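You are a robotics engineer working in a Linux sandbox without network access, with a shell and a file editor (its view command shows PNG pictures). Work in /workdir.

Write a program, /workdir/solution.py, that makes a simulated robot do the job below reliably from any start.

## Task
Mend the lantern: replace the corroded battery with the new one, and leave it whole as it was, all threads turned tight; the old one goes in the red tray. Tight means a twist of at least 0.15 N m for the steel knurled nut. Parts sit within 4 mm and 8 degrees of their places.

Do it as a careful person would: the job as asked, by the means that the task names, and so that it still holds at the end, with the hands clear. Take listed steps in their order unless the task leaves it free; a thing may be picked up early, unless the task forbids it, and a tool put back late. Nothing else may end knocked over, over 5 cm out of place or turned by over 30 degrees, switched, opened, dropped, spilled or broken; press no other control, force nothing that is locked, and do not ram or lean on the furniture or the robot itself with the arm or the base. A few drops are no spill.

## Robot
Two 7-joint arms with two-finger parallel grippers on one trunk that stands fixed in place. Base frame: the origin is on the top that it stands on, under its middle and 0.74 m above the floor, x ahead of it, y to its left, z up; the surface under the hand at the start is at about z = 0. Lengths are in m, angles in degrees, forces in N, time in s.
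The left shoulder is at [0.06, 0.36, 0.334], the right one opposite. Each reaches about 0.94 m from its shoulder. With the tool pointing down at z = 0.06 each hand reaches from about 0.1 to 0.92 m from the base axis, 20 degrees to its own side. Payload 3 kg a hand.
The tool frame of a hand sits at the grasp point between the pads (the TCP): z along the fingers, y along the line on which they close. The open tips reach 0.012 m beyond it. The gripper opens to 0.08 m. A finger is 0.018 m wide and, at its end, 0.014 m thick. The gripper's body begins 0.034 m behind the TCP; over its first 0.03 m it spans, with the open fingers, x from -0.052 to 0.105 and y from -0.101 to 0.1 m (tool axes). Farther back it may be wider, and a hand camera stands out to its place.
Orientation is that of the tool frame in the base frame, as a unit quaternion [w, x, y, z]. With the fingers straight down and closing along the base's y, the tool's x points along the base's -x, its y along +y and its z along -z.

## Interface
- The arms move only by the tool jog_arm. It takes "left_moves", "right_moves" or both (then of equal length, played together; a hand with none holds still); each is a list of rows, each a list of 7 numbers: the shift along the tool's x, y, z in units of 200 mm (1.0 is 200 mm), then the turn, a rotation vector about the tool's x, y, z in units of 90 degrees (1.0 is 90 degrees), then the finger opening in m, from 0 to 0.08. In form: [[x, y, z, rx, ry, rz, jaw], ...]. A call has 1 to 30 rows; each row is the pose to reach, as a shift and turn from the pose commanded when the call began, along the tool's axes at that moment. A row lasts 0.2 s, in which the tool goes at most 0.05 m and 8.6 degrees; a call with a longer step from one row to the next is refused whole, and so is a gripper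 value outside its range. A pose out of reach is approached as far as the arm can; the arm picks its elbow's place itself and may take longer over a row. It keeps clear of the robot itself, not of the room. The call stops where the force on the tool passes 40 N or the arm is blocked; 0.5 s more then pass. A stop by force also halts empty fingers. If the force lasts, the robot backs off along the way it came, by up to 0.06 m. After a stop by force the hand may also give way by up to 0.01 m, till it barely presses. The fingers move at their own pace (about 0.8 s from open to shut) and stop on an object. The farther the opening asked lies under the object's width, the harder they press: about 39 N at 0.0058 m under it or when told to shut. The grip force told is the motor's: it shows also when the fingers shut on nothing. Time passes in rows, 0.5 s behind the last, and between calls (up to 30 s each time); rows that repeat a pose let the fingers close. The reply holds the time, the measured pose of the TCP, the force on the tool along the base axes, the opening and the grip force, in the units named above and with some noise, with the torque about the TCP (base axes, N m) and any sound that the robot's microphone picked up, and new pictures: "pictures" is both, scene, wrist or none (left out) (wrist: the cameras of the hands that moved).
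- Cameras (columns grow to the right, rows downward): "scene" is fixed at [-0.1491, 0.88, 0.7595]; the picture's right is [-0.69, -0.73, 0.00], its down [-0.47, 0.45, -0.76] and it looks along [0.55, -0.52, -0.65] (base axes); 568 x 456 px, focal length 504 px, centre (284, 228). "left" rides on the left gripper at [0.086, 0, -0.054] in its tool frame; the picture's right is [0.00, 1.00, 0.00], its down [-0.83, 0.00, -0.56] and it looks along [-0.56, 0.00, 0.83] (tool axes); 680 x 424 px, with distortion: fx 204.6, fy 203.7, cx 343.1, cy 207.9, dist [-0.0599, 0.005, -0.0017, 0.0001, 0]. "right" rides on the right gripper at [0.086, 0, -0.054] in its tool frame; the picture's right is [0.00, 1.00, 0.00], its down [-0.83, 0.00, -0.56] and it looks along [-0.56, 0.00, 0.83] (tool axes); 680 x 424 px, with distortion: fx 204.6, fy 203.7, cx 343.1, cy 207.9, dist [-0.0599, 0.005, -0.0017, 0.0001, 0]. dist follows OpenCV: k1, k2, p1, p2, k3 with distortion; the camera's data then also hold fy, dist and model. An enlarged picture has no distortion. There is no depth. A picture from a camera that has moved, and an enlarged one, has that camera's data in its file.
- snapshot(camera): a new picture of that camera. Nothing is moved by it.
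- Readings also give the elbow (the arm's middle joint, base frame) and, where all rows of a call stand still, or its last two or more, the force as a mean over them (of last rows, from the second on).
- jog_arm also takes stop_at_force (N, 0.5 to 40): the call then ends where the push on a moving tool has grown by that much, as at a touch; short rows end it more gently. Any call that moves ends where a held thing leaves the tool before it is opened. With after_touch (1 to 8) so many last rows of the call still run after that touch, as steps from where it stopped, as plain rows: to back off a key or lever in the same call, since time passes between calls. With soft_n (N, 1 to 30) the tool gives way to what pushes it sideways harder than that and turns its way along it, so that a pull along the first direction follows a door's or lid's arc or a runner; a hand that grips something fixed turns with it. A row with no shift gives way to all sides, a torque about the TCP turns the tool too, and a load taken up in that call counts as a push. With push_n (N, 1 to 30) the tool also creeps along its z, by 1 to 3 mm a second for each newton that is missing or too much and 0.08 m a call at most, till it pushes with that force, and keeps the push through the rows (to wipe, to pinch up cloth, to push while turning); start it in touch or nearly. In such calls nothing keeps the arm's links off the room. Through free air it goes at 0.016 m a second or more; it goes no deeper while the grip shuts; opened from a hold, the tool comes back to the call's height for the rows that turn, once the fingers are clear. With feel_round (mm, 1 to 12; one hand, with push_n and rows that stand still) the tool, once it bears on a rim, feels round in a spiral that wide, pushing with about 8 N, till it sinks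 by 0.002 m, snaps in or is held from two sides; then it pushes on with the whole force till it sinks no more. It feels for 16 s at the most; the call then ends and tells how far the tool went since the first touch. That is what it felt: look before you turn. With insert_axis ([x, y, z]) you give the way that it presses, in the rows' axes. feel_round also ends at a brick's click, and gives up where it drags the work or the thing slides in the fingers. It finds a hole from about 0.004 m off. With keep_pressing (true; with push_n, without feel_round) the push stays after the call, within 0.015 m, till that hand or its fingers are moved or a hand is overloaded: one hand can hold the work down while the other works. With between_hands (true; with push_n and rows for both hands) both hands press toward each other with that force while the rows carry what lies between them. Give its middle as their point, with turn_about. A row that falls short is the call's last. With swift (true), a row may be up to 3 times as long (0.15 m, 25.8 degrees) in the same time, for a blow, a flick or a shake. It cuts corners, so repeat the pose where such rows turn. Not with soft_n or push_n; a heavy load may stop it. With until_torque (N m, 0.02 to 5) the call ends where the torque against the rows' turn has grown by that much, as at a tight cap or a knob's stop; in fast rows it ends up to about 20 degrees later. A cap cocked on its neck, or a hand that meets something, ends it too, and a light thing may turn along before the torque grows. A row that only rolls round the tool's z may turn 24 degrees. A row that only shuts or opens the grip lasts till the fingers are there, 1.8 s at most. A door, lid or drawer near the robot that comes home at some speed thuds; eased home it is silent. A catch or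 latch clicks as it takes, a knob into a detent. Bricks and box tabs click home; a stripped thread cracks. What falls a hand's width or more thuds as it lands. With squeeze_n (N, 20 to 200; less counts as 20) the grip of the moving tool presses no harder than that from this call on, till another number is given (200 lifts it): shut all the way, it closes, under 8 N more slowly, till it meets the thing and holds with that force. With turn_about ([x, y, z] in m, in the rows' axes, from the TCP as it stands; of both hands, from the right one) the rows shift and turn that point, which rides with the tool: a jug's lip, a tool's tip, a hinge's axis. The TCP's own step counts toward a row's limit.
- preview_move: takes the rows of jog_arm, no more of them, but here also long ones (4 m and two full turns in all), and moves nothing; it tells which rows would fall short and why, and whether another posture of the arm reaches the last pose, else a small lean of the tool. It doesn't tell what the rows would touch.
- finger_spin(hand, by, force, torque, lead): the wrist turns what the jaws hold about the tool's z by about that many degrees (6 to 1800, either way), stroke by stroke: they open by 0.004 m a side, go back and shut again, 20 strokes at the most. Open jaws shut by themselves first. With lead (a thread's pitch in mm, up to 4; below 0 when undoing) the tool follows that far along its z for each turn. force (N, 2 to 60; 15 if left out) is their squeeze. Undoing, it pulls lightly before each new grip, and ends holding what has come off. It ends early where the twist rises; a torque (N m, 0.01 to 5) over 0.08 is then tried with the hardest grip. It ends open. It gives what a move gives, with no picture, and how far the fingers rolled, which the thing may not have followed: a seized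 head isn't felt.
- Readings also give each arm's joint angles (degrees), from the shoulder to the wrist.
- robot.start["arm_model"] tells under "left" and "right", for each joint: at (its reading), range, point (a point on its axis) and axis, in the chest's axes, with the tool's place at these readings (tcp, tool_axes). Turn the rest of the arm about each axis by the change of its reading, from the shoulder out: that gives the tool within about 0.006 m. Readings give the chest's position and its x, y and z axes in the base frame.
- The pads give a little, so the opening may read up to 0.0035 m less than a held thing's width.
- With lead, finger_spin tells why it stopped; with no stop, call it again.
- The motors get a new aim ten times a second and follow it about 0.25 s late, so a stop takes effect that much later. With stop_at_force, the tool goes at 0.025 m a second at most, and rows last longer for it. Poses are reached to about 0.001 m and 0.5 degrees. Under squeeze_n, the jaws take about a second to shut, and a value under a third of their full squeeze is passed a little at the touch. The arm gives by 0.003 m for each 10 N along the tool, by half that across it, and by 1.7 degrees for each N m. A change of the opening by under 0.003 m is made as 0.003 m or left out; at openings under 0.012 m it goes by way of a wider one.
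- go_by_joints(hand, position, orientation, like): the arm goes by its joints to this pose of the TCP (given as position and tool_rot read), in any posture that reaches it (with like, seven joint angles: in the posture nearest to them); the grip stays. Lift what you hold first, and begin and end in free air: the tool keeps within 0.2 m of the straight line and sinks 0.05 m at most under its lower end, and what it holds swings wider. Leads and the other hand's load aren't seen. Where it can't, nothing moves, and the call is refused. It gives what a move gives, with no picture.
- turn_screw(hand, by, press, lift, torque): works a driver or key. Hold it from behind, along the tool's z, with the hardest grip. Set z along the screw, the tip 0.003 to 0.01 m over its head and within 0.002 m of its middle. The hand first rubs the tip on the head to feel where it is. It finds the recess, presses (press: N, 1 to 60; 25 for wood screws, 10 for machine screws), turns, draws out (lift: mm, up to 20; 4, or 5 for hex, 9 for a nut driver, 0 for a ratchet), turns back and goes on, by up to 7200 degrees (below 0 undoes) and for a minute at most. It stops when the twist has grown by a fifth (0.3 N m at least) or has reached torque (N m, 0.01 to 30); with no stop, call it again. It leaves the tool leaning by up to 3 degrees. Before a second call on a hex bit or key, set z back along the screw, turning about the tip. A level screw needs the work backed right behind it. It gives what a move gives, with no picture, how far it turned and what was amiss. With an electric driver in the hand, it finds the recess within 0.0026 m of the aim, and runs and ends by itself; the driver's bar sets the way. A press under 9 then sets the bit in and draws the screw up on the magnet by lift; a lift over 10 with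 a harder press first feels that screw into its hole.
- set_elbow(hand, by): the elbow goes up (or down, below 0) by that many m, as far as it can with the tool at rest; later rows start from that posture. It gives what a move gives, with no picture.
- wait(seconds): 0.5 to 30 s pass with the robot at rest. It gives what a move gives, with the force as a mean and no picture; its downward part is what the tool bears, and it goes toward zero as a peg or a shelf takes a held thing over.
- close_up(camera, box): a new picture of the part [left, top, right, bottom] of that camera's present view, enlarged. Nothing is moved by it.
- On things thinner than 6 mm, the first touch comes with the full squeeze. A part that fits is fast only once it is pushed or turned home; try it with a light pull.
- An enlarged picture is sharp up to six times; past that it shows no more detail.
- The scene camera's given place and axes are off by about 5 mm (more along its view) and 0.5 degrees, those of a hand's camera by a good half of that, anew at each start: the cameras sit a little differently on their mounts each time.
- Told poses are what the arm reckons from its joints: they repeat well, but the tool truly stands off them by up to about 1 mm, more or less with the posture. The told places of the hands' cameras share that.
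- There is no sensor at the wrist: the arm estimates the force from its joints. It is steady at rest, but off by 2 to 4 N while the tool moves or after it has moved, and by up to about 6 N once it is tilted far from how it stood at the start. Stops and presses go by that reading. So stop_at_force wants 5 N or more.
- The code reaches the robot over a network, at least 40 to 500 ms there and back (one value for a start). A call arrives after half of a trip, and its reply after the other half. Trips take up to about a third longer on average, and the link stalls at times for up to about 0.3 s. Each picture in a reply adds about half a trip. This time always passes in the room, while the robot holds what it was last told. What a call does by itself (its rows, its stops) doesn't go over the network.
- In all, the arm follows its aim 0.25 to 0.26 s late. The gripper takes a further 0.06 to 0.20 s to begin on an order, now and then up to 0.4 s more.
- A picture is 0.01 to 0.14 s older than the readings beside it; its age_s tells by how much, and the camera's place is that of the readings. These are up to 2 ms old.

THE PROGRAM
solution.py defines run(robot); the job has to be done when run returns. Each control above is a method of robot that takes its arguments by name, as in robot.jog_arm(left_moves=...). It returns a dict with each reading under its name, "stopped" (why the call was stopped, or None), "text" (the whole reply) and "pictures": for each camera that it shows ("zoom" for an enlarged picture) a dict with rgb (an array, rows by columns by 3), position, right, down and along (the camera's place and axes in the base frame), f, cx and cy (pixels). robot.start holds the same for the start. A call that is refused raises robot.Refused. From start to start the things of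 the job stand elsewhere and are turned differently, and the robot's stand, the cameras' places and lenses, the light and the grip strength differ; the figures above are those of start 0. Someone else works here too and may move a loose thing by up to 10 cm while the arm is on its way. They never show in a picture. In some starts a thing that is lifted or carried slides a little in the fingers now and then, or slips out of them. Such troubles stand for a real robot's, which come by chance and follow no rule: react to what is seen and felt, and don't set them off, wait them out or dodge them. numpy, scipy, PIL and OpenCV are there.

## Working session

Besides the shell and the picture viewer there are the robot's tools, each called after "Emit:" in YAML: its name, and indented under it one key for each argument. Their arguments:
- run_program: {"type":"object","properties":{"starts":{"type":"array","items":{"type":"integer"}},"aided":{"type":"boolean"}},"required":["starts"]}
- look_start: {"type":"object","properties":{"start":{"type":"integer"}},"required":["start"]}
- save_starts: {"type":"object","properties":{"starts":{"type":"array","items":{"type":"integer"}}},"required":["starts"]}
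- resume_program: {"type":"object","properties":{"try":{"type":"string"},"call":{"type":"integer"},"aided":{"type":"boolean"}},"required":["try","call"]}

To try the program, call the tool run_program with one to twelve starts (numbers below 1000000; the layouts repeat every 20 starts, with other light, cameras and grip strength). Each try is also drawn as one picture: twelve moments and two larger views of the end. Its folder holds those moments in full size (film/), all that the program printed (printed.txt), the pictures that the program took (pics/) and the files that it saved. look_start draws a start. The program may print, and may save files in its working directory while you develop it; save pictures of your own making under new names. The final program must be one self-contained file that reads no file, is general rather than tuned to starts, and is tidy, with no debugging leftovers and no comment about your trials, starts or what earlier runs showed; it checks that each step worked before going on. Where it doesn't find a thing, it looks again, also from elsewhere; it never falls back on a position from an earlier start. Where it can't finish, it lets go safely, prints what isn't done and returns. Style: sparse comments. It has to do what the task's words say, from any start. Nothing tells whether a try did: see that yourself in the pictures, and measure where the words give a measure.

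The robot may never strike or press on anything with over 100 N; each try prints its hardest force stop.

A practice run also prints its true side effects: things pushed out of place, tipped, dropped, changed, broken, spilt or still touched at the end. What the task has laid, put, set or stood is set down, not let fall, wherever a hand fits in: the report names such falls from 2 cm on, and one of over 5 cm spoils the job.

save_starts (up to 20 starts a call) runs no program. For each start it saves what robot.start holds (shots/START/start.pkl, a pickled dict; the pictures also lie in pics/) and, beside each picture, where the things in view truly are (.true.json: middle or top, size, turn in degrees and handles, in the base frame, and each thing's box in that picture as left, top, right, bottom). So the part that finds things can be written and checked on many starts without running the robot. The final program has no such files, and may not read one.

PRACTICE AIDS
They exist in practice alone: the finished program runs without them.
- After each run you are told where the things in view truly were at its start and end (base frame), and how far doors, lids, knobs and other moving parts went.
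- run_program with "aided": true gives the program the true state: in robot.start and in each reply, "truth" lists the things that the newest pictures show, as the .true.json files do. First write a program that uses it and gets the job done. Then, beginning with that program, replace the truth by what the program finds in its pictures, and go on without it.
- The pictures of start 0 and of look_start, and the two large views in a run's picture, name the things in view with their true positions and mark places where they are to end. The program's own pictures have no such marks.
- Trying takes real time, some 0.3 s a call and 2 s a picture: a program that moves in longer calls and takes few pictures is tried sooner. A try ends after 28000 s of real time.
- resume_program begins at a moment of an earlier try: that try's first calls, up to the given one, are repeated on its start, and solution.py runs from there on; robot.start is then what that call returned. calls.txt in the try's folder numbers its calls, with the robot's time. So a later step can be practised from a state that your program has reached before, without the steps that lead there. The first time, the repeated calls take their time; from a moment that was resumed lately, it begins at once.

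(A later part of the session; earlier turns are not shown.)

```bash
cd /workdir && cat src/plan.py src/look.py
```

```text
def cramp(room):
    return np.where(room < 0.002, np.inf, 1000 * np.maximum(0.03 - room, 0) ** 2 + 5 * (room < 0.003))


def cheapest(options, finish):
    """Options are (cost, ...), and finish gives (further cost, ...) for one; returns the least sum with what goes with it."""
    best = (np.inf,)
    for cost, *option in sorted(options, key=itemgetter(0)):
        if cost >= best[0]:
            break
        further, *result = finish(*option)
        best = min(best, (cost + further, *result), key=itemgetter(0))
    return best


def best_of(costs, poses):
    return (costs.min(), poses[costs.argmin()]) if len(costs) else (np.inf, None)


def chosen(best, complaint):
    if best[0] == np.inf:
        raise Trouble(complaint)
    return best[1] if len(best) == 2 else best[1:]


class Scene:
    """What is known of the things, and the choice of places and grips with room for the arm."""

    def __init__(self, arm):
        self.arm, self.bench = arm, None
        self.tried, self.kept_free, self.missing = [], [], []
        sides = [(0, 90), (90, 90), (0, 180)]
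        self.body = Part('lantern', BODY)
        self.carrying = [Grip(UP * 0.162, down(90, pitch), 0.016, pitch / 5000, 0.022) for pitch in range(25, 46, 5)]
        self.old, self.new = (
            Part(name, BATTERY, 360, (0, 0.005), Grip(UP * 0.0995, down(0), 0.047), sides[:2],
                 [('x', 47, (0, 0, 50), (0, 15, 42)), ('y', 47, (0, 0, 50), (15, 0, 42))])
            for name in ('corroded battery', 'new battery'))
        self.bridge = Part('contact bridge', BRIDGE, 180, (0, 0.105), Grip(UP * 0.0145, down(0), 0.0194), sides,
                           [('y', 19.4, (0, 0, 6), (38, 0, 6)), ('z', 12, (0, 0, 6), (38, 4, 0))])
        self.hood = Part('hood', HOOD, 180, (0, 0.078), Grip(UP * 0.04, down(0), 0.058), sides,
                         [('y', 58, (0, 0, 23.5), (44, 0, 15)), ('z', 47, (0, 0, 23.5), (46, 22, 0))])
        self.handle = Part('handle', HANDLE, 180, (0, 0.125), Grip(UP * 0.038, down(90), 0.016),
                           [(0, 140), (58.5, 87), (-58.5, 87), (0, 180)],
                           [('x', 16, (0, 0, 37), (0, 30, 0)), ('y', 23.7, (0, 0, 3), (42, 0, 0))])
        self.nuts = [Part('nut', NUT, 20, (x * STUD / 1000, 0.131), Grip(UP * 0.016, down(0), 0.0215, play=0.0075),
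                          [(0, 90), (0, 180)], [('y', 21.5, (0, 0, 7.5), (0, 0, 3.5)), ('z', 14, (0, 0, 7), (0, 0, 0))]) for x in (-1, 1)]
        self.tray = Part('red tray', TRAY, 90)
        self.mounted = [self.old, self.bridge, self.hood, self.handle, *self.nuts]
        self.parts = [self.body, *self.mounted, self.new, self.tray]
        self.whole = joined(self.body, self.hood, self.handle, *self.nuts)

    def things(self, *without):
        return [(HOLLOW_TRAY if part is self.tray else part.shape, part.pose)
                for part in self.parts if part.pose and part not in without]

    def put_lantern(self, pose):
        for part in self.mounted:
            part.pose = pose @ (self.body.pose.inverse() @ part.pose if part.pose else part.seat)
        self.body.pose = pose

    def put(self, part, pose):
        if part is self.body:
            self.put_lantern(pose)
        else:
            part.pose = max(part.alike(pose), key=lambda alike: np.vdot(alike.R, (part.pose or pose).R))

    def lose(self, part, why='is not where it was'):
        self.missing.append(part)
        raise Trouble(f'the {part.name} {why}')

    def seat(self, part):
        return (self.body.pose @ part.seat).raised(part.proud)

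    def seated(self, part):
        off = self.seat(part).inverse() @ part.pose
        return part in self.mounted and np.linalg.norm(off.p) < 0.0035 and off.R[2, 2] > 0.998

    def in_tray(self, part):
        return np.abs(self.tray.pose.local(part.middle)[:2]).max() < 0.045

    def room(self, *without):
        return self.bench.room(self.things(*without))

    def handy(self, p):
        """Whether the arm works there without stretching low or coming close to the trunk."""
        away = p - self.arm.shoulder
        return (p[..., 1] > 0.08) & (heading(away) > -50) & (np.linalg.norm(away[..., :2], axis=-1) < 0.5)

    def effort(self, gap, tool, opening, spare=0.004):
        """The cost of bringing the tool there: cramped, unhandy, tried before, or out of reach."""
        way = (tool, tool.backed(HOVER))
        cost = cramp(np.min([gap(self.arm.underside(pose, opening)) for pose in way], 0))
        cost += ~self.handy(tool.p)
        for other in self.tried:
            cost += (np.linalg.norm(tool.p - other.p, axis=-1) < 0.03) & (np.sum(tool.R * other.R, (-1, -2)) > 2.9)
        return np.where(np.all([self.arm.reaches(pose, spare) for pose in way], 0) & (cost < 8), cost, np.inf)

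    def spots(self, gap, places, yaws, cloud, tools):
        """The poses on the places that have room for a cloud of points and for the tool's poses with it, and their costs."""
        spots = every(places[gap(places[:, None]) > 0.01], [turn('z', yaw) for yaw in yaws])
        spots = spots[np.all([self.arm.reaches(spots @ tool) for tool, _ in tools], 0)]
        costs = cramp(gap(spots.place(cloud)) - 0.004)
        for tool, opening in tools:
            spots, costs = spots[costs < np.inf], costs[costs < np.inf]
            costs = np.maximum(costs, self.effort(gap, spots @ tool, opening, 0.008))
        return spots[costs < np.inf], costs[costs < np.inf]

    def parking(self, part, hold, to_go=np.inf):
        """A cost, and the part's pose as it is let go and as it then lies: in the open, and nearer to its plain grip."""
        gap = self.bench.room([*self.things(part), (FILLING, self.tray.pose), *self.kept_free])
        places = self.bench.cells[::2, ::2]
        places = places[self.handy(places)]

        def lay(release, rest, takings):
            spots, costs = self.spots(gap, places, range(0, 360, 20), rest.place(part.shape.cloud), [(release @ hold, hold.opening)])
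            costs += 3 * np.sum((spots.p - self.body.pose.p) ** 2, 1) - 0.003 * np.sum((spots @ release).R * part.pose.R, (1, 2))
            cost, *spot = cheapest(takings, lambda grip: best_of(
                costs + self.effort(gap, spots @ rest @ grip, grip.opening, 0.008), spots))
            return cost - takings[0][0], [pose @ way for pose in spot for way in (release, rest)]

        nearer = [[taking for taking in takings if taking[0] < max(to_go, 1)] for takings in part.takings]
        return cheapest([(cost + takings[0][0], release, rest, takings) for rest, takings in zip(part.rests, nearer) if takings
                         for cost, release in part.releases(rest, hold)], lay)

    def free_place(self, part, hold):
        return chosen(self.parking(part, hold), f'no free place for the {part.name}')

    def in_reach(self, part):
        """The best ways to lay hold of a part: cost, pose, grip, and the index of a grip that lifts it.

        A nut is taken to stand as suits the grip. A skewed grip only turns the part.
        """
        gap, options = self.room(part), []
        for skew in (0, 15, -15, 30, -30):
            for pose in part.alike(part.pose) if part in self.nuts else [part.pose]:
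                costs = part.taking(pose) + part.to_go + (REGRASP + abs(skew) / 30) * bool(skew)
                grips = part.grips.skewed(part.shape, pose, skew) if skew else part.grips
                usable = (costs < np.inf) & (grips.opening < 0.08)
                tools = pose @ grips[usable]
                costs[usable] += self.effort(gap, tools, grips.opening[usable]) - np.sum(tools.R * self.arm.tool.R, (1, 2)) / 400
                if skew:
                    swung = (pose.place(part.shape.cloud) - tools.origin) @ turn('z', -skew) + tools.origin
                    costs[usable] += 2 * (gap(swung) < 0.002)
                options += [(costs[k], pose, grips[k], None if skew else k) for k in foremost(np.where(usable, costs, np.inf), grips, 8)]
            options = sorted(options, key=itemgetter(0))[:8]
            if options and options[0][0] < REGRASP:
                break
        return options

    def next_grip(self, part):
        """The grip that leads soonest to the plain one, and where it is to set the part down, if anywhere."""
        def finish(pose, grip, k):
            if k is None or k == 0 and part.stands:
                return 0.0, pose, grip if k is None else part.grip, None
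            cost, *place = self.parking(part, grip, part.to_go[k])
            return max(cost + REGRASP - part.to_go[k], 0), pose, grip, *place
        cost, *best = cheapest(self.in_reach(part), finish)
        if cost == np.inf:
            self.lose(part, 'is out of reach')
        part.pose, grip, place = best
        return grip, place

    def lantern_grip(self, *poses):
        gap = self.room(self.body, *self.mounted)
        return chosen(cheapest([(grip.cost, grip) for grip in self.carrying],
                               lambda grip: (max(self.effort(gap, pose @ grip, grip.opening) for pose in poses), grip)),
                      'no grip on the lantern is in reach')

    def lantern_place(self, hold, loose, aside):
        """A place with a free way there and room round a loose part; unless aside, the upright hand reaches all of the lantern."""
        gap, start = self.room(self.body, *self.mounted), self.body.pose
        tools = [(hold, hold.opening)]
        if not aside:
            tools += [(part.seat @ part.grip, part.grip.opening) for part in (self.old, self.handle)]
            tools += [(nut.seat @ nut.grip.turned(side * STROKE), nut.grip.opening) for nut in self.nuts for side in (-1, 1)]
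        places = grid(start.p + [-0.08 if aside else 0.08, 0, 0], (0.14, 0.2), 0.01, 0.0).reshape(-1, 3)
        spots, costs = self.spots(gap, places, start.yaw + np.arange(-60, 61, 10), self.whole.cloud, tools)
        beside = np.linalg.norm((spots.place(BODY.cloud) - loose.middle)[..., :2], axis=-1).min(-1)
        costs += np.linalg.norm(spots.p - start.p, axis=1) + 0.0005 * np.abs(wrap(heading(spots.R[..., 0]) - start.yaw))
        costs += 50 * np.maximum((0.25 if aside else 0.12) - beside, 0) ** 2

        def finish(pose):
            way = np.array([gap((tool @ hold.inverse()).place(self.whole.cloud))
                            for tool in self.arm.steps([start @ hold, pose @ hold], 0.015)]).clip(0.003)
            return np.mean(cramp(way)) + cramp(2 * way.min()) + 3 * (way.min() == 0.003), pose
        return chosen(cheapest([(costs[k], spots[k]) for k in costs.argsort()[:600]], finish), 'no free place for the lantern')

    def tray_place(self, part, hold):
        """The old battery's pose as it is let go in the tray, leaning no more than reach demands, and as it then stands."""
        gap = self.room(part)
        places = every(self.tray.pose.place(grid((0, 0), (0.02, 0.02), 0.01, 0.004).reshape(-1, 3)), [np.eye(3)])
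        outward = turn('z', heading(self.tray.pose.p - self.arm.shoulder))[:, 1]

        def finish(lean, yaw):
            release = part.shape.lying(spin(outward * np.radians(lean)) @ turn('z', yaw))
            cost, place = best_of(self.effort(gap, places @ release @ hold, hold.opening, 0.008)
                                  + np.linalg.norm(places.p - self.tray.pose.p, axis=1), places)
            return cost, place @ release, place @ standing(*release.p[:2], 0, yaw)
        return chosen(cheapest([(0.01 * lean + 0.0001 * abs(wrap(yaw - part.pose.yaw)), lean, yaw)
                                for lean, yaw in product(range(0, 17, 2), range(0, 360, 15))], finish),
                      'the tray is out of reach')


class Watcher(Scene):
    """Keeps the scene up to date with the left hand's camera."""
    HIGH = 0.33

    def __init__(self, robot):
        super().__init__(Arm(robot, 'left'))
        self.robot, self.lens = robot, Lens()
        self.wide = View(robot.start['pictures']['left'], self.lens)
        self.eye = self.arm.tool.inverse() @ self.wide.told
        self.foot = self.arm.shoulder * [1, 1, 0]
        self.area = self.foot + [0.2, 0.05, 0]

    def picture(self, *things):
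        """The hand camera's view, enlarged on the things if any are given."""
        hand = [(hand_shape(self.arm.width), self.arm.tool)]
        if not things:
            return View(self.robot.snapshot(camera='left')['pictures']['left'], self.lens, hand)
        self.wide.told, size = self.arm.tool @ self.eye, self.wide.size
        uv = np.clip(self.wide.project(np.vstack([pose.place(shape.corners) for shape, pose in things])), 0, size)
        half = size * np.clip(np.max((np.ptp(uv, axis=0) + 40) / size), 0.2, 0.95) / 2
        middle = np.clip((uv.min(0) + uv.max(0)) / 2, half, size - half)
        box = np.concatenate([middle - half, middle + half]).round().astype(int).tolist()
        return View(self.robot.close_up(camera='left', box=box)['pictures']['zoom'], self.lens, hand)

    def clear_right_arm(self):
        Arm(self.robot, 'right').go(Pose([0.36, -0.42, 0.42], down(0)), arc=True)

    def rise(self):
        self.arm.go(self.arm.aim.at_least(self.HIGH))

    def look_from(self, tool, *things):
        if abs(self.arm.joints[0]) > 140:
            self.arm.go(self.arm.aim.at_least(0.4))
            self.arm.unwind()
        self.arm.go(self.arm.aim.at_least(self.HIGH), tool, arc=True)
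        return self.picture(*things)

    def survey(self):
        stands = ((0.28, 0.22, 30, 25), (0.3, -0.06, -15, 25), (0.3, -0.3, 50, 0), (0.48, 0.04, -175, 0), (0.3, 0.33, -100, 0))
        views = [self.look_from(Pose(self.foot + [x, y, self.HIGH], down(yaw, pitch))) for x, y, yaw, pitch in stands]
        ground = grid(self.area + [0.04, 0, 0], (0.15, 0.3), 0.005, 0.0)
        self.lens.cast = np.nanmedian([lookup(chroma(v.smooth), v.project(ground), np.nan) for v in views], (0, 1, 2)) - BENCH
        for part in (self.body, self.new, self.tray):
            found = self.candidates(part, views[:2], self.area, (0.2, 0.33), part.rests[:1])
            if found and found[0][1] > 0.4:
                self.put(part, found[0][2])
            else:
                self.find(part)
            if part is self.body:
                self.put_lantern(fit(self.whole, part.pose, views, reach=0.006, calibrate=True)[0])
        self.bench = Bench(views, self.arm.shoulder, self.robot.start['chest position'], self.things())

    def looks_of(self, part):
        """The part's shape with all that is mounted on it, and the other things."""
        along = [self.body, *self.mounted] if part is self.body else [part]
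        return joined(*along) if along[1:] else part.shape, self.things(*along)

    def candidates(self, part, views, centre, half, rests):
        shape, others = self.looks_of(part)
        odds = self.bench.openness if self.bench else lambda places: 1
        guesses = [(score - 0.1 * k, guess) for rest in rests for k, (score, guess)
                   in enumerate(search(shape, rest, views, centre, half, others, part.period, odds))]
        return sorted((judge(shape, guess, views, others) for _, guess in sorted(guesses, key=itemgetter(0))[-7:]),
                      key=itemgetter(0), reverse=True)

    def look_round(self, centre, half, height):
        """Views from three sides on a patch of the bench."""
        views, thing = [], (Shape([('casing', box(half * 1000, half * 1000, (0, height * 1000)))]), Pose(centre * [1, 1, 0]))
        for yaw in heading(centre - self.foot) + np.array([-170, -50, 70]):
            away = (centre - self.foot - turn('z', yaw)[:, 0] * 0.07) * [1, 1, 0]
            away *= np.clip(1, 0.3 / np.linalg.norm(away), min(0.6 / np.linalg.norm(away), 0.48 / max(away[0], 0.1)))
            views.append(self.look_from(Pose(self.foot + away + UP * self.HIGH, down(yaw)), thing))
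        return views

    def examine(self, part, guess):
        """Whether close views show the part near the guess, at rest or leaning on something; if so, note how it lies."""
        shape, others = self.looks_of(part)
        place = guess.place(shape.middle)
        views = self.look_round(place, 0.9 * shape.radius, place[2] + shape.radius)
        score, share, pose = (self.candidates(part, views, place, (0.025, 0.025), part.rests) or [(0, 0, None)])[0]
        if share < 0.55 and part not in (self.body, self.tray):
            askew = max((judge(shape, pose, views, others, FREE) for pose in search_askew(shape, views, place)),
                        key=itemgetter(0))
            if askew[0] > max(0.3, 1.3 * score):
                score, share, pose = askew
        if part is self.old and np.mean([view.depth_of_colour(pose.place(shape.cloud)) for view in views]) > 0.45:
            return False
        if share > 0.45:
            self.put(part, pose)
        return share > 0.45

    def check(self, part):
        if not self.examine(part, part.pose):
            self.lose(part)

    def find(self, part):
        """Look for a part from above, ever farther round its last place."""
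        centre = part.middle if part.pose else self.area
        for half in (0.13, 0.2, 0.35):
            tried = []
            for _, _, guess in self.candidates(part, self.look_round(centre, half, 0.1), centre, (half, half), part.rests):
                place = guess.place(part.shape.middle)
                if len(tried) < 3 and all(np.linalg.norm(place - other) > 0.03 for other in tried):
                    tried.append(place)
                    if self.examine(part, guess):
                        return
        raise Trouble(f'the {part.name} is nowhere to be seen')

    def watch(self):
        """Notice if the bare bench shows where a thing should stand."""
        view = self.picture()
        for part in (self.new, self.tray, self.hood):
            if part not in self.mounted and part.stands:
                points = part.shape.from_above(part.pose)[0]
                shown = view.inside(view.project(points)) & view.unhidden(points, self.things(part))
                if shown.mean() > 0.5 and lookup(view.bare, view.project(points[shown])).mean() > 0.5:
                    self.lose(part)

    def fit_lantern(self, view, *guesses):
        shell = [part for part in (self.hood, self.handle) if part in self.mounted]
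        shape = joined(self.body, *shell) if shell else BODY
        others = self.things(self.body, *shell)
        guesses = guesses or (self.body.pose, aligned(shape, self.body.pose, [view], others))
        pose, share = best_fit(shape, guesses, view, others=others)
        if share < 0.35:
            self.lose(self.body)
        self.put_lantern(pose)

    def see(self, part):
        """Measure the part's place anew, from near by."""
        on_lantern = part is self.body or part in self.mounted
        view = self.picture((part.shape, part.pose), *[(BODY, self.body.pose)] * on_lantern)
        if on_lantern:
            self.fit_lantern(view)
        if part is not self.body:
            others = self.things(part)
            pose, share = best_fit(part.shape, (part.pose, aligned(part.shape, part.pose, [view], others)), view, others=others)
            if share < 0.4:
                self.lose(part)
            self.put(part, pose)
        if part is self.new and part.pose.R[2, 2] > 0.9:
            part.pose = max((part.pose @ standing(0, 0, 0, yaw) for yaw in range(0, 360, 90)),
                            key=lambda pose: likeness(BATTERY.from_above(pose), [view])[0])

    def see_on_studs(self, part):
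        """Whether a part that fell is on the lantern, at its seat or stuck above it."""
        seat = self.seat(part)
        view = self.picture((part.shape, seat), (BODY, self.body.pose))
        guesses = [seat.raised(height) for height in np.arange(0, min(STUD_TOP - seat.p[2], 0.075) + 0.004, 0.006)]
        pose, share = best_fit(part.shape, guesses, view, STUCK, self.things(part))
        if share > 0.45:
            part.pose = pose
        return share > 0.45
```

```bash
cd /workdir && cat src/shape.py src/parts.py src/bench.py
```

```text
def box(x, y, z, corner=0.0):
    """Corner points in mm; x and y are half sizes or ranges, z is a range."""
    spans = [(-s, s) if np.isscalar(s) else s for s in (x, y, z)]
    rounding = [(1, 0, 0), (0, 1, 0), (0, 0, 1), (.707, .707, 0), (.707, 0, .707), (0, .707, .707)]
    return np.unique([[spans[k][s[k]] + (2 * s[k] - 1) * corner * (d[k] - 1) for k in range(3)]
                      for s in np.ndindex(2, 2, 2) for d in rounding], axis=0)


def ring(x, radius, z, n=24):
    a = np.arange(n) * 2 * np.pi / n
    return np.stack([x + radius * np.cos(a), radius * np.sin(a), np.full(n, float(z))], -1)


def lathe(x, *profile):
    return np.vstack([ring(x, radius, z) for radius, z in profile])


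def patch(x, y, z):
    return np.array([[x[0], -y, z], [x[1], -y, z], [x[1], y, z], [x[0], y, z]], float)


def spread(a, b, counts):
    """So many points along each of the lines from a to b, and the line that each lies on."""
    ends = np.cumsum(counts)
    at = np.arange(ends[-1])
    k = np.searchsorted(ends, at)
    return k, b[k] + (a - b)[k] * ((ends[k] - at) / counts[k])[:, None]


class Shape:
    """Convex pieces (colour, points in mm), and outlines on level faces with their colour on the left."""

    def __init__(self, pieces, marks=()):
        self.pieces, self.marks, self.planes, edges, tints = pieces, marks, [], [], []
        for colour, points in pieces:
            hull = ConvexHull(points / 1000)
            self.planes.append(np.unique(hull.equations.round(6), axis=0))
            for i, k in np.ndindex(len(hull.simplices), 3):
                j = hull.neighbors[i, k]
                m, n = hull.equations[[i, j], :3]
                if j > i and m @ n < 0.9999:
                    edges.append([*hull.points[np.delete(hull.simplices[i], k)], m, n, (m + n) / 2])
                    tints.append(COLOURS.index(colour))
        for colour, points in marks:
            facing = UP if points[0, 2] > 0 else -UP
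            for a, b in zip(points / 1000, np.roll(points, -1, 0) / 1000):
                edges.append([a, b, facing, facing, np.cross(b - a, UP) / np.linalg.norm(b - a)])
                tints.append(COLOURS.index(colour))
        self.a, self.b, self.m, self.n, self.out = np.array(edges).transpose(1, 0, 2)
        self.tint, self.bend = np.array(tints), np.sum(self.m * self.n, 1)
        self.corners = np.vstack([points for _, points in pieces]) / 1000
        self.middle = (self.corners.min(0) + self.corners.max(0)) / 2
        self.radius = np.linalg.norm(self.corners - self.middle, axis=1).max()

    def lying(self, R):
        """The pose that is turned by R and touches the bench, with its middle over the origin."""
        return Pose([*-R[:2] @ self.middle, -np.min(self.corners @ R[2])], R)

    def hides(self, points, eye):
        hidden = np.zeros(len(points), bool)
        for planes in self.planes:
            start = points @ planes[:, :3].T + planes[:, 3] + 0.0002
            rise = (eye - points) @ planes[:, :3].T
            t = -start / np.where(np.abs(rise) < 1e-12, 1e-12, rise)
            hidden |= np.where(rise < 0, t, 0).max(1, initial=0) < np.where(rise >= 0, t, 1).min(1, initial=1)
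        return hidden

    @cached_property
    def cloud(self):
        points = np.linspace(self.a, self.b, 11).reshape(-1, 3)
        points = np.vstack([points * [k, k, 1] for k in (1, 0.5, 0)])
        return points[np.unique((points / 0.012).round(), axis=0, return_index=True)[1]]

    def top(self, pose, points):
        """The height of the upper side at each point's place, and its colour (-1: the shape is not there)."""
        height, tint = np.zeros(points.shape[:-1]), np.full(points.shape[:-1], -1)
        for (colour, _), planes in zip(self.pieces, self.planes):
            slope = planes[:, :3] @ pose.R[2]
            slope[np.abs(slope) < 1e-6] = 1e-9
            z = -(pose.local(points * [1, 1, 0]) @ planes[:, :3].T + planes[:, 3]) / slope
            top = np.where(slope > 0, z, 9).min(-1)
            higher = top > np.maximum(np.where(slope < 0, z, -9).max(-1), height)
            height[higher], tint[higher] = top[higher], COLOURS.index(colour)
        return height, tint

    def from_above(self, pose):
        """Points on the upper side with their colours, and points just beside the shape."""
        corners = pose.place(self.corners)
        low, high = corners.min(0), corners.max(0)
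        cell = np.sqrt(np.prod((high - low)[:2])) / 14
        points = grid((low + high) / 2, (high - low) / 2 + 2.5 * cell, cell, 0.0)
        points[..., 2], tint = self.top(pose, points)
        own = pose.local(points)
        for colour, outline in self.marks:
            a = outline / 1000
            left = np.cross(np.roll(a, -1, 0) - a, own[..., None, :] - a)[..., 2] > 0
            tint[left.all(2) & (np.abs(own[..., 2] - a[0, 2]) < 0.002)] = COLOURS.index(colour)
        gap, nearest = ndimage.distance_transform_edt(tint < 0, return_indices=True)
        points[..., 2] = points[tuple(nearest)][..., 2]
        return points[tint >= 0], tint[tint >= 0], points[(gap > 1.2) & (gap < 2.3)]

    def facing(self, eye):
        """Which edges show from the eye, and which of them are creases."""
        first, second = (eye @ normal.T > np.sum(self.a * normal, 1) for normal in (self.m, self.n))
        crease = first & second & (self.bend < 0.5)
        return (first != second) | crease | (first & (self.bend == 1)), crease

    def outline(self, pose, view, spacing, others=()):
        """Points on the edges in view, the outward way in the picture, and the colour that ends there (-1: none)."""
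        shown, crease = self.facing(pose.local(view.camera().p))
        shown = np.flatnonzero(shown)
        a, b = pose.place(self.a[shown]), pose.place(self.b[shown])
        k, points = spread(a, b, np.linalg.norm(view.project(a) - view.project(b), axis=1).clip(1e-6, 600) / spacing)
        uv = view.project(points)
        across = (view.project(points + (b - a)[k] * 0.01) - uv)[:, ::-1] * [-1, 1]
        outward = view.project(points + self.out[shown[k]] @ pose.R.T * 1e-4) - uv
        across *= (np.sign(np.sum(across * outward, 1)) / (np.linalg.norm(across, axis=1) + 1e-12))[:, None]
        keep = view.inside(uv) & view.unhidden(points, [(self, pose), *others])
        return points[keep], across[keep], np.where(crease, -1, self.tint)[shown[k]][keep]


def nearest_edges(view, uv, across, tint, reach):
    """For each point the offset in pixels to the likeliest edge across it, and a weight for that."""
    offsets = np.arange(-reach - 3, reach + 3.1, 0.5)
    line = uv[:, None] + offsets[:, None] * across[:, None]
    side = across[:, None, ::-1] * [-1, 1]
    profile = sum(lookup(view.smooth, line + k * side) for k in (-1.2, 0, 1.2)) / 3
    slope = np.linalg.norm(profile[:, 6:-4] - profile[:, 4:-6], axis=2)
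    before, here, after = slope[:, :-2], slope[:, 1:-1], slope[:, 2:]
    strength = here / (profile[:, 6:-6].mean(2) + 40)
    agrees = np.zeros_like(here)
    for k in set(tint) - {-1}:
        colour = lookup(view.colours[k], line[tint == k])
        agrees[tint == k] = colour[:, 1:-11] - colour[:, 11:-1]
    peak = (here > before) & (here >= after) & (strength > 0.025) & view.inside(line[:, 6:-6])
    worth = peak * strength / (strength + 0.1) * np.clip(0.25 + agrees, 0.03, 1)
    offsets = offsets[6:-6]
    k = np.argmax(worth * np.exp(-0.5 * (offsets / (0.7 * reach)) ** 2), 1)
    i = np.arange(len(uv))
    bow = np.minimum(before - 2 * here + after, -1e-6)[i, k]
    return offsets[k] + np.clip(0.25 * (before - after)[i, k] / bow, -0.5, 0.5), worth[i, k]


FLAT = np.diag([0.02, 0.02, 0, 0, 0, 0.3])
FREE = np.diag([0.01, 0.01, 0.01, 0.3, 0.3, 0.3])
SLID = np.diag([0, 0, 0.005, 0, 0, 0])
STUCK = np.diag([0.001, 0.001, 0.02, 0.05, 0.05, 0.02])
MOUNT = np.array([0.003, 0.003, 0.003, 0.006, 0.006, 0.006])


def fit(shape, pose, views, doubt=FLAT, others=(), reach=0.004, calibrate=False):
    """Move the pose till the shape's edges lie on the pictures'; returns it and the share that do."""
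    moved, share, lens = np.zeros(6), 0.0, views[0].lens
    for stage in (1, 1, 0.7, 0.5, 0.35, 0.25, 0.15, 0.1, 0, 0):
        H, g = np.eye(12), -np.concatenate([moved, lens.mount / MOUNT * calibrate])
        hits, total = 0.0, 1e-9
        for view in views:
            scale = view.focal[0] / np.linalg.norm(pose.place(shape.corners.mean(0)) - view.camera().p)
            span = int(np.clip(reach * stage * scale, 2, 30))
            points, across, tint = shape.outline(pose, view, 3, others)
            if len(points) < 5:
                continue
            uv = view.project(points)
            offset, worth = nearest_edges(view, uv, across, tint, span)
            shifts = [view.project(pose.nudged(d * 1e-3).place(pose.local(points))) for d in doubt.T]
            shifts += [view.project(points, d * 1e-3) for d in np.diag(MOUNT)] if calibrate else [uv] * 6
            J = np.sum((np.array(shifts) - uv) * across, 2).T * 1e3
            weight = worth / (1 + (offset / (0.35 * span)) ** 2) / span
            H += J.T @ (J * weight[:, None])
            g += J.T @ (offset * weight)
            hits += np.sum((worth > 0) & (np.abs(offset) < max(1.0, 0.0005 * scale)))
            total += len(points)
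        step = np.linalg.solve(H, g)
        pose, moved, share = pose.nudged(doubt @ step[:6]), moved + step[:6], hits / total
        lens.mount += step[6:] * MOUNT
    return pose, share


def best_fit(shape, guesses, view, doubt=FLAT, others=(), reach=0.004):
    best = (None, -1.0)
    for guess in guesses:
        best = max(best, fit(shape, guess, [view], doubt, others, reach), key=lambda found: found[1])
        if best[1] > 0.8:
            break
    return best


def aligned(shape, pose, views, others, reach=0.01):
    """The pose, shifted along the bench and turned a little, at which the most edges lie on the pictures' edges."""
    middle = Pose(pose.place(shape.middle))
    turns = [middle.turned(angle) @ middle.inverse() for angle in (0, -4, 4)]
    shifts, score = grid((0, 0), (reach, reach), reach / 5, 0.0).reshape(-1, 3), np.zeros((3, 121))
    for view in views:
        scale = view.focal[0] / np.linalg.norm(middle.p - view.camera().p)
        points, across, tint = shape.outline(pose, view, max(3, scale / 400), others)
        if len(points):
            uv = view.project(np.array([turned.place(points) for turned in turns])[:, None] + shifts[:, None])
            inner, outer = (uv + side * across * max(1.2, scale * reach / 7) for side in (-1, 1))
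            step = np.linalg.norm(lookup(view.smooth, inner) - lookup(view.smooth, outer), axis=-1)
            agrees = np.zeros_like(step)
            for k in set(tint) - {-1}:
                agrees[..., tint == k] = np.subtract(*(lookup(view.colours[k], at[:, :, tint == k]) for at in (inner, outer)))
            score += np.sum(step / (step + 25) * np.clip(0.5 + agrees, 0, 1), -1)
    i, j = np.unravel_index(score.argmax(), score.shape)
    return Pose(shifts[j]) @ turns[i] @ pose


def likeness(sight, views, R=np.eye(3), places=np.zeros((1, 3))):
    """How well the colours seen agree with a shape's sight from above, turned by R and moved to each of the places."""
    points, tint, beside = sight
    kinds, counts = np.unique(tint, return_counts=True)
    scores, weights = [], []
    for view in views:
        uv = view.project(places[:, None] + points @ R.T)
        shares = [lookup(view.colours[k], uv[:, tint == k]).mean(1) for k in kinds]
        spill = lookup(view.colours[kinds[counts.argmax()]], view.project(places[:, None] + beside @ R.T)).mean(1)
        inner = np.exp(np.average(np.log(np.array(shares) + 0.05), 0, np.sqrt(counts)))
        scores.append(inner * (1 - 0.8 * spill))
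        weights.append(view.inside(uv).mean(1) ** 2)
    return np.sum(np.multiply(scores, weights), 0) / (np.sum(weights, 0) + 0.3)


def search(shape, rest, views, centre, half, others, period, odds):
    """The likeliest poses of the shape resting that way within half of the centre, on the bench or on the others."""
    sight = points, tint, _ = shape.from_above(rest)
    cell = min(np.ptp(points[:, :2], axis=0).min() / 6, 0.008)
    places = grid(centre, half, cell, 0.0)
    places[..., 2] = np.max([places[..., 2], *[other.top(pose, places)[0] for other, pose in others]], 0)
    key = points[tint == tint.min()]
    seen = [lookup(v.colours[tint.min()], v.project(places + UP * np.median(key[:, 2])), np.nan) for v in views]
    away = ndimage.distance_transform_edt(np.nansum(np.subtract(seen, 0.5), 0) <= 0) * cell
    places = places[(away < np.hypot(*key[:, :2].T).min() + 1.5 * cell) & (odds(places) > 0)]
    for twin in (pose.place(shape.middle) for other, pose in others if other is shape):
        places = places[np.linalg.norm((places - twin)[:, :2], axis=1) > 4 * cell]
    places = places[::len(places) // 3000 + 1]
    period = period if abs(rest.R[2, 2]) > 0.99 else 360
    yaws = np.arange(0, period, max(12, 60 * cell / np.abs(points[:, :2]).max()))
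    scores = np.array([likeness(sight, views, turn('z', yaw), places) for yaw in yaws]) if len(places) else np.zeros(1)
    found = []
    while len(found) < 4 and scores.max() > 0.2:
        weighed = scores * (scores > 0.2) * odds(places)
        i, j = np.unravel_index(weighed.argmax(), scores.shape)
        found.append((weighed.max(), standing(*places[j], yaws[i]) @ rest))
        scores[np.ix_(np.abs(wrap(yaws - yaws[i], period)) < 30, np.linalg.norm(places - places[j], axis=1) < 0.02)] = 0
    return found


def on_edges(shape, poses, view, width):
    """For each of a stack of poses, how well its outline lies within width of edges of its colour."""
    length = np.linalg.norm(shape.b - shape.a, axis=1)
    k, points = spread(shape.a, shape.b, 100 * length / length.sum())
    eyes = np.einsum('ni,nij->nj', view.camera().p - poses.p, poses.R)
    shown, crease = (flags[:, k] for flags in shape.facing(eyes))
    across = np.cross((shape.b - shape.a)[k], eyes[:, None] - points)
    across *= (width * np.sign(np.sum(across * shape.out[k], -1)) / np.linalg.norm(across, axis=-1))[..., None]
    sides = [view.project(poses.place(points + side * across)) for side in (-1, 1)]
    step = np.linalg.norm(np.subtract(*(lookup(view.smooth, uv) for uv in sides)), axis=-1)
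    inner, outer = (lookup(view.colours[shape.tint[0]], uv) for uv in sides)
    return np.average(inner * step / (step + 25) * (1 - 0.5 * outer * ~crease) * view.inside(sides[1]), 1, shown)


def search_askew(shape, views, centre):
    """The likeliest pose of the shape turned anyhow near the centre, and that pose upside down."""
    rng, half = np.random.default_rng(0), min(shape.radius, 0.03)
    middles = centre * [1, 1, 0] + rng.uniform([-half, -half, 0], [half, half, 0.16], (30000, 3))
    odds = np.prod([lookup(view.colours[shape.tint[0]], view.project(middles)) + 0.1 for view in views], 0)
    middles, turns = rng.choice(middles, 10000, p=odds / odds.sum()), Rotation.random(10000, rng).as_matrix()
    for width in np.geomspace(0.16, 0.03, 9):
        poses = Pose(middles - turns @ shape.middle, turns)
        score = np.sum([on_edges(shape, poses, view, width * shape.radius) for view in views], 0)
        sunk = poses.p[:, 2] + np.min(turns[:, 2] @ shape.corners.T, 1) < -2 * width * shape.radius
        best = np.repeat(np.argsort(sunk - score / len(views))[:200], 10)
        middles = rng.normal(middles[best], 0.6 * width * shape.radius)
        turns = spin(rng.normal(0, 0.8 * width, middles.shape)) @ turns[best]
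    return [poses[best[0]] @ Pose(shape.middle, turn('x', angle)) @ Pose(-shape.middle) for angle in (0, 180)]


def judge(shape, guess, views, others, doubt=FLAT):
    """A score from edges and colours, the share of edges found, and the pose after a fit."""
    pose, share = fit(shape, aligned(shape, guess, views, others) if doubt is FLAT else guess, views, doubt, others, 0.006)
    return share * likeness(shape.from_above(pose), views)[0], share, pose


STUD, STUD_TOP, CLEAR = 43, 0.147, 0.162
THREAD, LEAD = 2160, 0.001
STROKE, GAIN = 40, 77.5
HOVER, PUSH = 0.06, 0.0105
REGRASP = 3
PROBES = [turn('z', 360 * k / n)[:, 0] * radius for radius, n in ((0.0009, 6), (0.0018, 12), (0.003, 12)) for k in range(n)]


def holes(colour, radius, *heights, xs=(-STUD, STUD)):
    return [(colour, ring(x, radius, z)[::-1]) for x in xs for z in heights]


def lamp(*profile):
    return lathe(0, *profile)[:, [0, 2, 1]] * [1, -1, 1] + [0, 0, 40.4]


BATTERY = Shape([('casing', box(23.45, 23.45, (0, 100), 1.9)), *[('steel', lathe(x, (3, 100), (3, 104.9))) for x in (-13, 13)]],
                [('red', patch((-21.1, -5), 19.1, 100))])
BODY = Shape([('orange', box(51.35, 28.75, (0, 78))), ('orange', lamp((23, 28.75), (37, 60.9))),
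              ('dark', lamp((39.3, 60.9), (39.3, 74.9))),
              *[('steel', lathe(x, (2.95, 78), (2.95, 145.9), (2.45, 146.7))) for x in (-STUD, STUD)]],
             [('dark', patch((-24.4, 24.4), 24.4, 78)), ('red', patch((-37.8, -27.8), 20, 78))])
BRIDGE = Shape([('green', box(48.6, 10.05, (0, 12)))],
               holes('green', 3.6, 0, 12) + holes('green', 4.6, 12, xs=(-13, 13))
               + [('copper', patch(x, 4.1, 12)) for x in ((-39.1, -17.9), (17.9, 39.1))])
HOOD = Shape([('orange', box(52.75, 28.85, (0, 47)))], [*holes('orange', 4.25, 47), ('orange', patch((-50.15, 50.15), 26.25, 0)[::-1])])
HANDLE = Shape([('dark', box(51.8, 11.85, (0, 6))), ('dark', box(6.5, 39.5, (0, 6))),
                *[('dark', box(6.5, y, (6, 31))) for y in ((32.7, 39.5), (-39.5, -32.7))],
                ('dark', box(7.75, 41.8, (30.3, 43.9), 3.2))], holes('dark', 3.5, 0, 6))
NUT = Shape([('steel', lathe(0, (10.55, 2.65), (10.55, 14))), ('steel', lathe(0, (6, 0), (6, 2.65)))],
            holes('steel', 3.05, 0, 14, xs=(0,)))
TRAY = Shape([('red', np.vstack([box(65, 58, (0, 30)), box(58, 65, (0, 30)), box(63, 63, (0, 30))]))])
HOLLOW_TRAY = Shape([('red', box(62, 62, (0, 4)))]
                    + [('red', box((59, 65), 63, (0, 30)) @ turn('z', yaw)) for yaw in range(0, 360, 90)])
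FILLING = Shape([('casing', box(42, 42, (0, 110)))])


@lru_cache
def joined(*parts):
    def moved(items, part):
        return [(colour, points + part.seat.p * 1000) for colour, points in items]
    return Shape([item for part in parts for item in moved(part.shape.pieces, part)])


def hand_shape(opening):
    y = opening * 500
    pad = box(9.5, (y, y + 14.5), (-9, 12))
    knuckle = np.vstack([box(9.5, (y + 4, y + 14.5), (-9, -8)), box(11, (y + 12, y + 26), (-24, -22))])
    root = box(12, (y + 2, y + 27), (-38, -23))
    fingers = [piece * [1, side, 1] for piece in (pad, knuckle, root) for side in (1, -1)]
    return Shape([('casing', piece) for piece in (*fingers, box((-30, 22), 100, (-90, -36)))])


def plates(*items):
    """Points on level plates, each given by its centre, half sizes and height."""
    spaced = [[np.linspace(c - h, c + h, int(h / 0.011) + 2) for c, h in zip(centre, half)] + [[z]] for centre, half, z in items]
    return np.vstack([np.stack(np.meshgrid(*axes), -1).reshape(-1, 3) for axes in spaced])


FINGER = plates(((0, 0.007), (0.009, 0.007), 0.012), ((0, 0.017), (0.009, 0.009), -0.01))
PALM = plates(((0, 0), (0.027, 0.103), -0.035), ((-0.04, 0), (0.012, 0.018), -0.044), ((0.083, 0), (0.023, 0.02), -0.053),
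              ((0.11, 0), (0.008, 0.02), -0.088), *[((-0.04, 0.04), (0.03, 0.03), z) for z in (-0.118, -0.138)],
              *[((0, 0), (half, half), z) for half, z in ((0.045, -0.09), (0.045, -0.12), (0.06, -0.16), (0.06, -0.2), (0.07, -0.24))])
HAND = np.vstack([FINGER, FINGER * [1, -1, 1], PALM])
OPENS = np.outer(np.repeat([0.5, -0.5, 0], [len(FINGER), len(FINGER), len(PALM)]), [0, 1, 0])


def hand_points(opening):
    """The hand's underside in the tool frame."""
    return HAND + np.multiply.outer(opening, OPENS)


def strain(tool, opening):
    """The cost of a leaning hand; without bound where it would meet the bench."""
    lean, lowest = lean_of(tool.R), tool.place(hand_points(opening))[..., 2].min(-1)
    return np.where((lean < 1.1) & (lowest > 0.002), 0.3 * lean ** 2 + 2 * lean ** 4, np.inf)


def between_fingers(shape, tool):
    """How far the shape reaches up between the fingers, and how wide it is there."""
    across, aside, deep = np.moveaxis(tool.local(shape.cloud), -1, 0)
    return -deep.min(-1), 2 * np.max(np.abs(aside) * (np.abs(across) < 0.014) * (deep < 0.016), -1)


class Grip(Pose):
    """The tool's pose on a part, the width between the pads there, and the cost of so poor a hold; or a stack of grips."""

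    def __init__(self, p, R, width, cost=0.0, play=0.012):
        super().__init__(p, R)
        self.fields = [self.p, R, *np.broadcast_arrays(width, cost, play, self.p[..., 0])[:3]]
        self.width, self.cost, play = self.fields[2:]
        self.opening = self.width + play

    def __getitem__(self, index):
        return Grip(*[field[index] for field in self.fields])

    def skewed(self, shape, pose, skew):
        """Turned about the upright and opened wider: as the fingers shut, they turn the part after them."""
        tool = pose.inverse() @ (pose @ self).turned(skew)
        return Grip(tool.p, tool.R, np.maximum(between_fingers(shape, tool)[1], self.width), play=0.008)


def foremost(costs, grips, count):
    """The indices of the cheapest grips, one for each direction."""
    order = np.argsort(costs)[:np.sum(costs < np.inf)]
    return order[np.sort(np.unique(grips.R[order].round(3) + 0, axis=0, return_index=True)[1])[:count]]


def pinches(shape, axis, width, middle, span):
    """Grips from all round that close along the axis: on the middle, and moved by up to span (mm)."""
    y = np.eye(3)['xyz'.index(axis)]
    ways = [turn(axis, angle) @ np.roll(y, 1) for angle in range(0, 360, 10)]
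    offsets = list(product(*[np.unique(np.linspace(-half, half, 5 if half > 29 else 3)) for half in span]))
    on = every(np.add(middle, offsets) / 1000, [np.column_stack([np.cross(side, z), side, z]) for z in ways for side in (y, -y)])
    for back in (-0.008, 0.0, 0.004, 0.008):
        cost = np.linalg.norm(on.p - shape.middle, axis=1) + 1500 * (back + 0.008) ** 2
        grips = Grip(on.backed(back).p, on.R, width / 1000, cost)
        deep, wide = between_fingers(shape, grips)
        yield grips[(deep < 0.027) & (wide < grips.width + 0.004)]


class Part:
    """seat: its pose on the lantern; grip: the plain one, which mounts it; rests: the ways it lies, upright first."""

    def __init__(self, name, shape, period=360, seat=(0.0, 0.0), grip=None, rests=(), pinch=()):
        self.name, self.shape, self.period, self.grip, self.pinch = name, shape, period, grip, pinch
        self.seat = standing(seat[0], 0, seat[1])
        self.rests = [shape.lying(turn('zy', angles)) for angles in ((0, 0), *rests)]
        self.pose, self.slack = None, 0.0

    @property
    def middle(self):
        return self.pose.place(self.shape.middle)

    @property
    def stands(self):
        return self.pose.R[2, 2] > 0.999 and self.pose.p[2] < 0.006

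    @property
    def proud(self):
        """How far above its seat a nut stands, slack degrees from tight."""
        return np.clip(self.slack, 0, THREAD) / 360 * LEAD

    @cached_property
    def grips(self):
        stacks = [self.grip[None], *[grips for way in self.pinch for grips in pinches(self.shape, *way)]]
        return Grip(*map(np.concatenate, zip(*[grips.fields for grips in stacks])))

    def alike(self, pose):
        return [pose @ standing(0, 0, 0, yaw) for yaw in range(0, 360, self.period)]

    def releases(self, rest, grip):
        """The ways to set it down at rest, as cost and pose: level, or tipped no farther than it will fall back."""
        R = rest.R @ grip.R
        axis, poses = np.cross(UP, R[..., 2]) / (np.sin(lean_of(R))[..., None] + 1e-6), []
        for tip in np.radians(np.arange(0, 51, 10)):
            tipped = spin(axis * tip) @ rest.R
            pivot = self.shape.corners[np.argmin(tipped[..., 2, :] @ self.shape.corners.T, -1)]
            poses.append(Pose(rest.place(pivot) * [1, 1, 0], tipped) @ Pose(-pivot))
        rising = np.cumprod(np.diff([(pose @ Pose(self.shape.middle)).p[..., 2] for pose in poses], axis=0) > 0, 0)
        rising[0], on_finger = 1, 1.5 * R[..., 2, 1] ** 2
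        return [(np.where(rising[k], strain(pose @ grip, grip.opening) + on_finger + 0.3 * k, np.inf), pose)
                for k, pose in enumerate(poses[:-1])]

    def taking(self, pose):
        return strain(pose @ self.grips, self.grips.opening) + self.grips.cost

    @cached_property
    def to_go(self):
        """For each grip, the cost of setting down and taking anew till the plain grip is reached."""
        take = np.array([self.taking(rest) for rest in self.rests])
        leave = np.min([[cost for cost, _ in self.releases(rest, self.grips)] for rest in self.rests], 1)
        to_go = np.array([0] + [np.inf] * (take.shape[1] - 1))
        for _ in range(4):
            to_go[1:] = np.min(leave + REGRASP + np.min(take + to_go, 1)[:, None], 0)[1:]
        return to_go

    @cached_property
    def takings(self):
        """For each rest, cost and grip of the best ways to take it up."""
        costs = [self.taking(rest) + self.to_go for rest in self.rests]
        return [[(cost[k], self.grips[k]) for k in foremost(cost, self.grips, 40)] for cost in costs]


class Bench:
    """Heights of all that stands on the bench, carved from where the pictures show its bare top."""
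    CELL, LEVEL, LEVELS = 0.005, 0.01, 28

    def __init__(self, views, shoulder, chest, known):
        self.cells = grid(shoulder[:2] + [0.3, 0.0], (0.36, 0.55), self.CELL, 0.0)
        self.height = np.full(self.cells.shape[:2], self.LEVELS * self.LEVEL, np.float32)
        for z in np.arange(self.LEVELS)[::-1] * self.LEVEL:
            self.height[np.max([lookup(v.bare, v.project(self.cells + UP * z)) for v in views], 0) > 0.55] = z
        explained = np.max([self.cover(*thing) for thing in known], 0) > 0
        near = ndimage.binary_dilation(explained, iterations=14)
        explained[near] |= ~np.any([v.unhidden(self.cells[near], known) for v in views], 0)
        self.height[ndimage.distance_transform_edt(~explained) < 4] = 0
        for column, radius, height in ((shoulder, 0.11, 0.01), (shoulder, 0.075, 0.28), (chest, 0.09, 0.08)):
            self.height[np.linalg.norm((self.cells - column)[..., :2], axis=2) < radius] = height

    def index(self, points):
        return tuple(np.clip((points[..., k] - self.cells[0, 0, k]) / self.CELL + 0.5, 0, size - 1).astype(np.int32)
                     for k, size in enumerate(self.height.shape))

    def cover(self, shape, pose):
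        height = np.zeros_like(self.height)
        for _, points in shape.pieces:
            corners = pose.place(points / 1000)
            piece = np.zeros_like(height)
            outline = cv2.convexHull(np.stack(self.index(corners)[::-1], -1).astype(np.int32))
            cv2.fillConvexPoly(piece, outline, float(corners[:, 2].max()))
            height = np.maximum(height, piece)
        return height

    def openness(self, points):
        """1 on the bare top, less at the foot of what stands there, 0 within it."""
        lowest, highest = (extreme(self.height, 7)[self.index(points)] for extreme in (ndimage.minimum_filter, ndimage.maximum_filter))
        return 0.5 * (lowest < 0.015) + 0.5 * (highest < 0.015)

    def room(self, things):
        """A function that tells how near a set of points comes to anything as high as they."""
        height = np.max([self.height, *[self.cover(*thing) for thing in things]], 0)
        layers = [(height <= max(z - 0.002, 0)).astype(np.uint8) for z in np.arange(0, 0.3, 0.0025)]
        gaps = (np.minimum([cv2.distanceTransform(layer, cv2.DIST_L2, 5) for layer in layers], 40) - 0.5) * self.CELL

        def gap(points):
            level, (i, j) = np.clip(points[..., 2] / 0.0025, 0, len(layers) - 1).astype(np.int32), self.index(points)
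            return gaps.take((level * gaps.shape[1] + i) * gaps.shape[2] + j).min(-1)
        return gap
```

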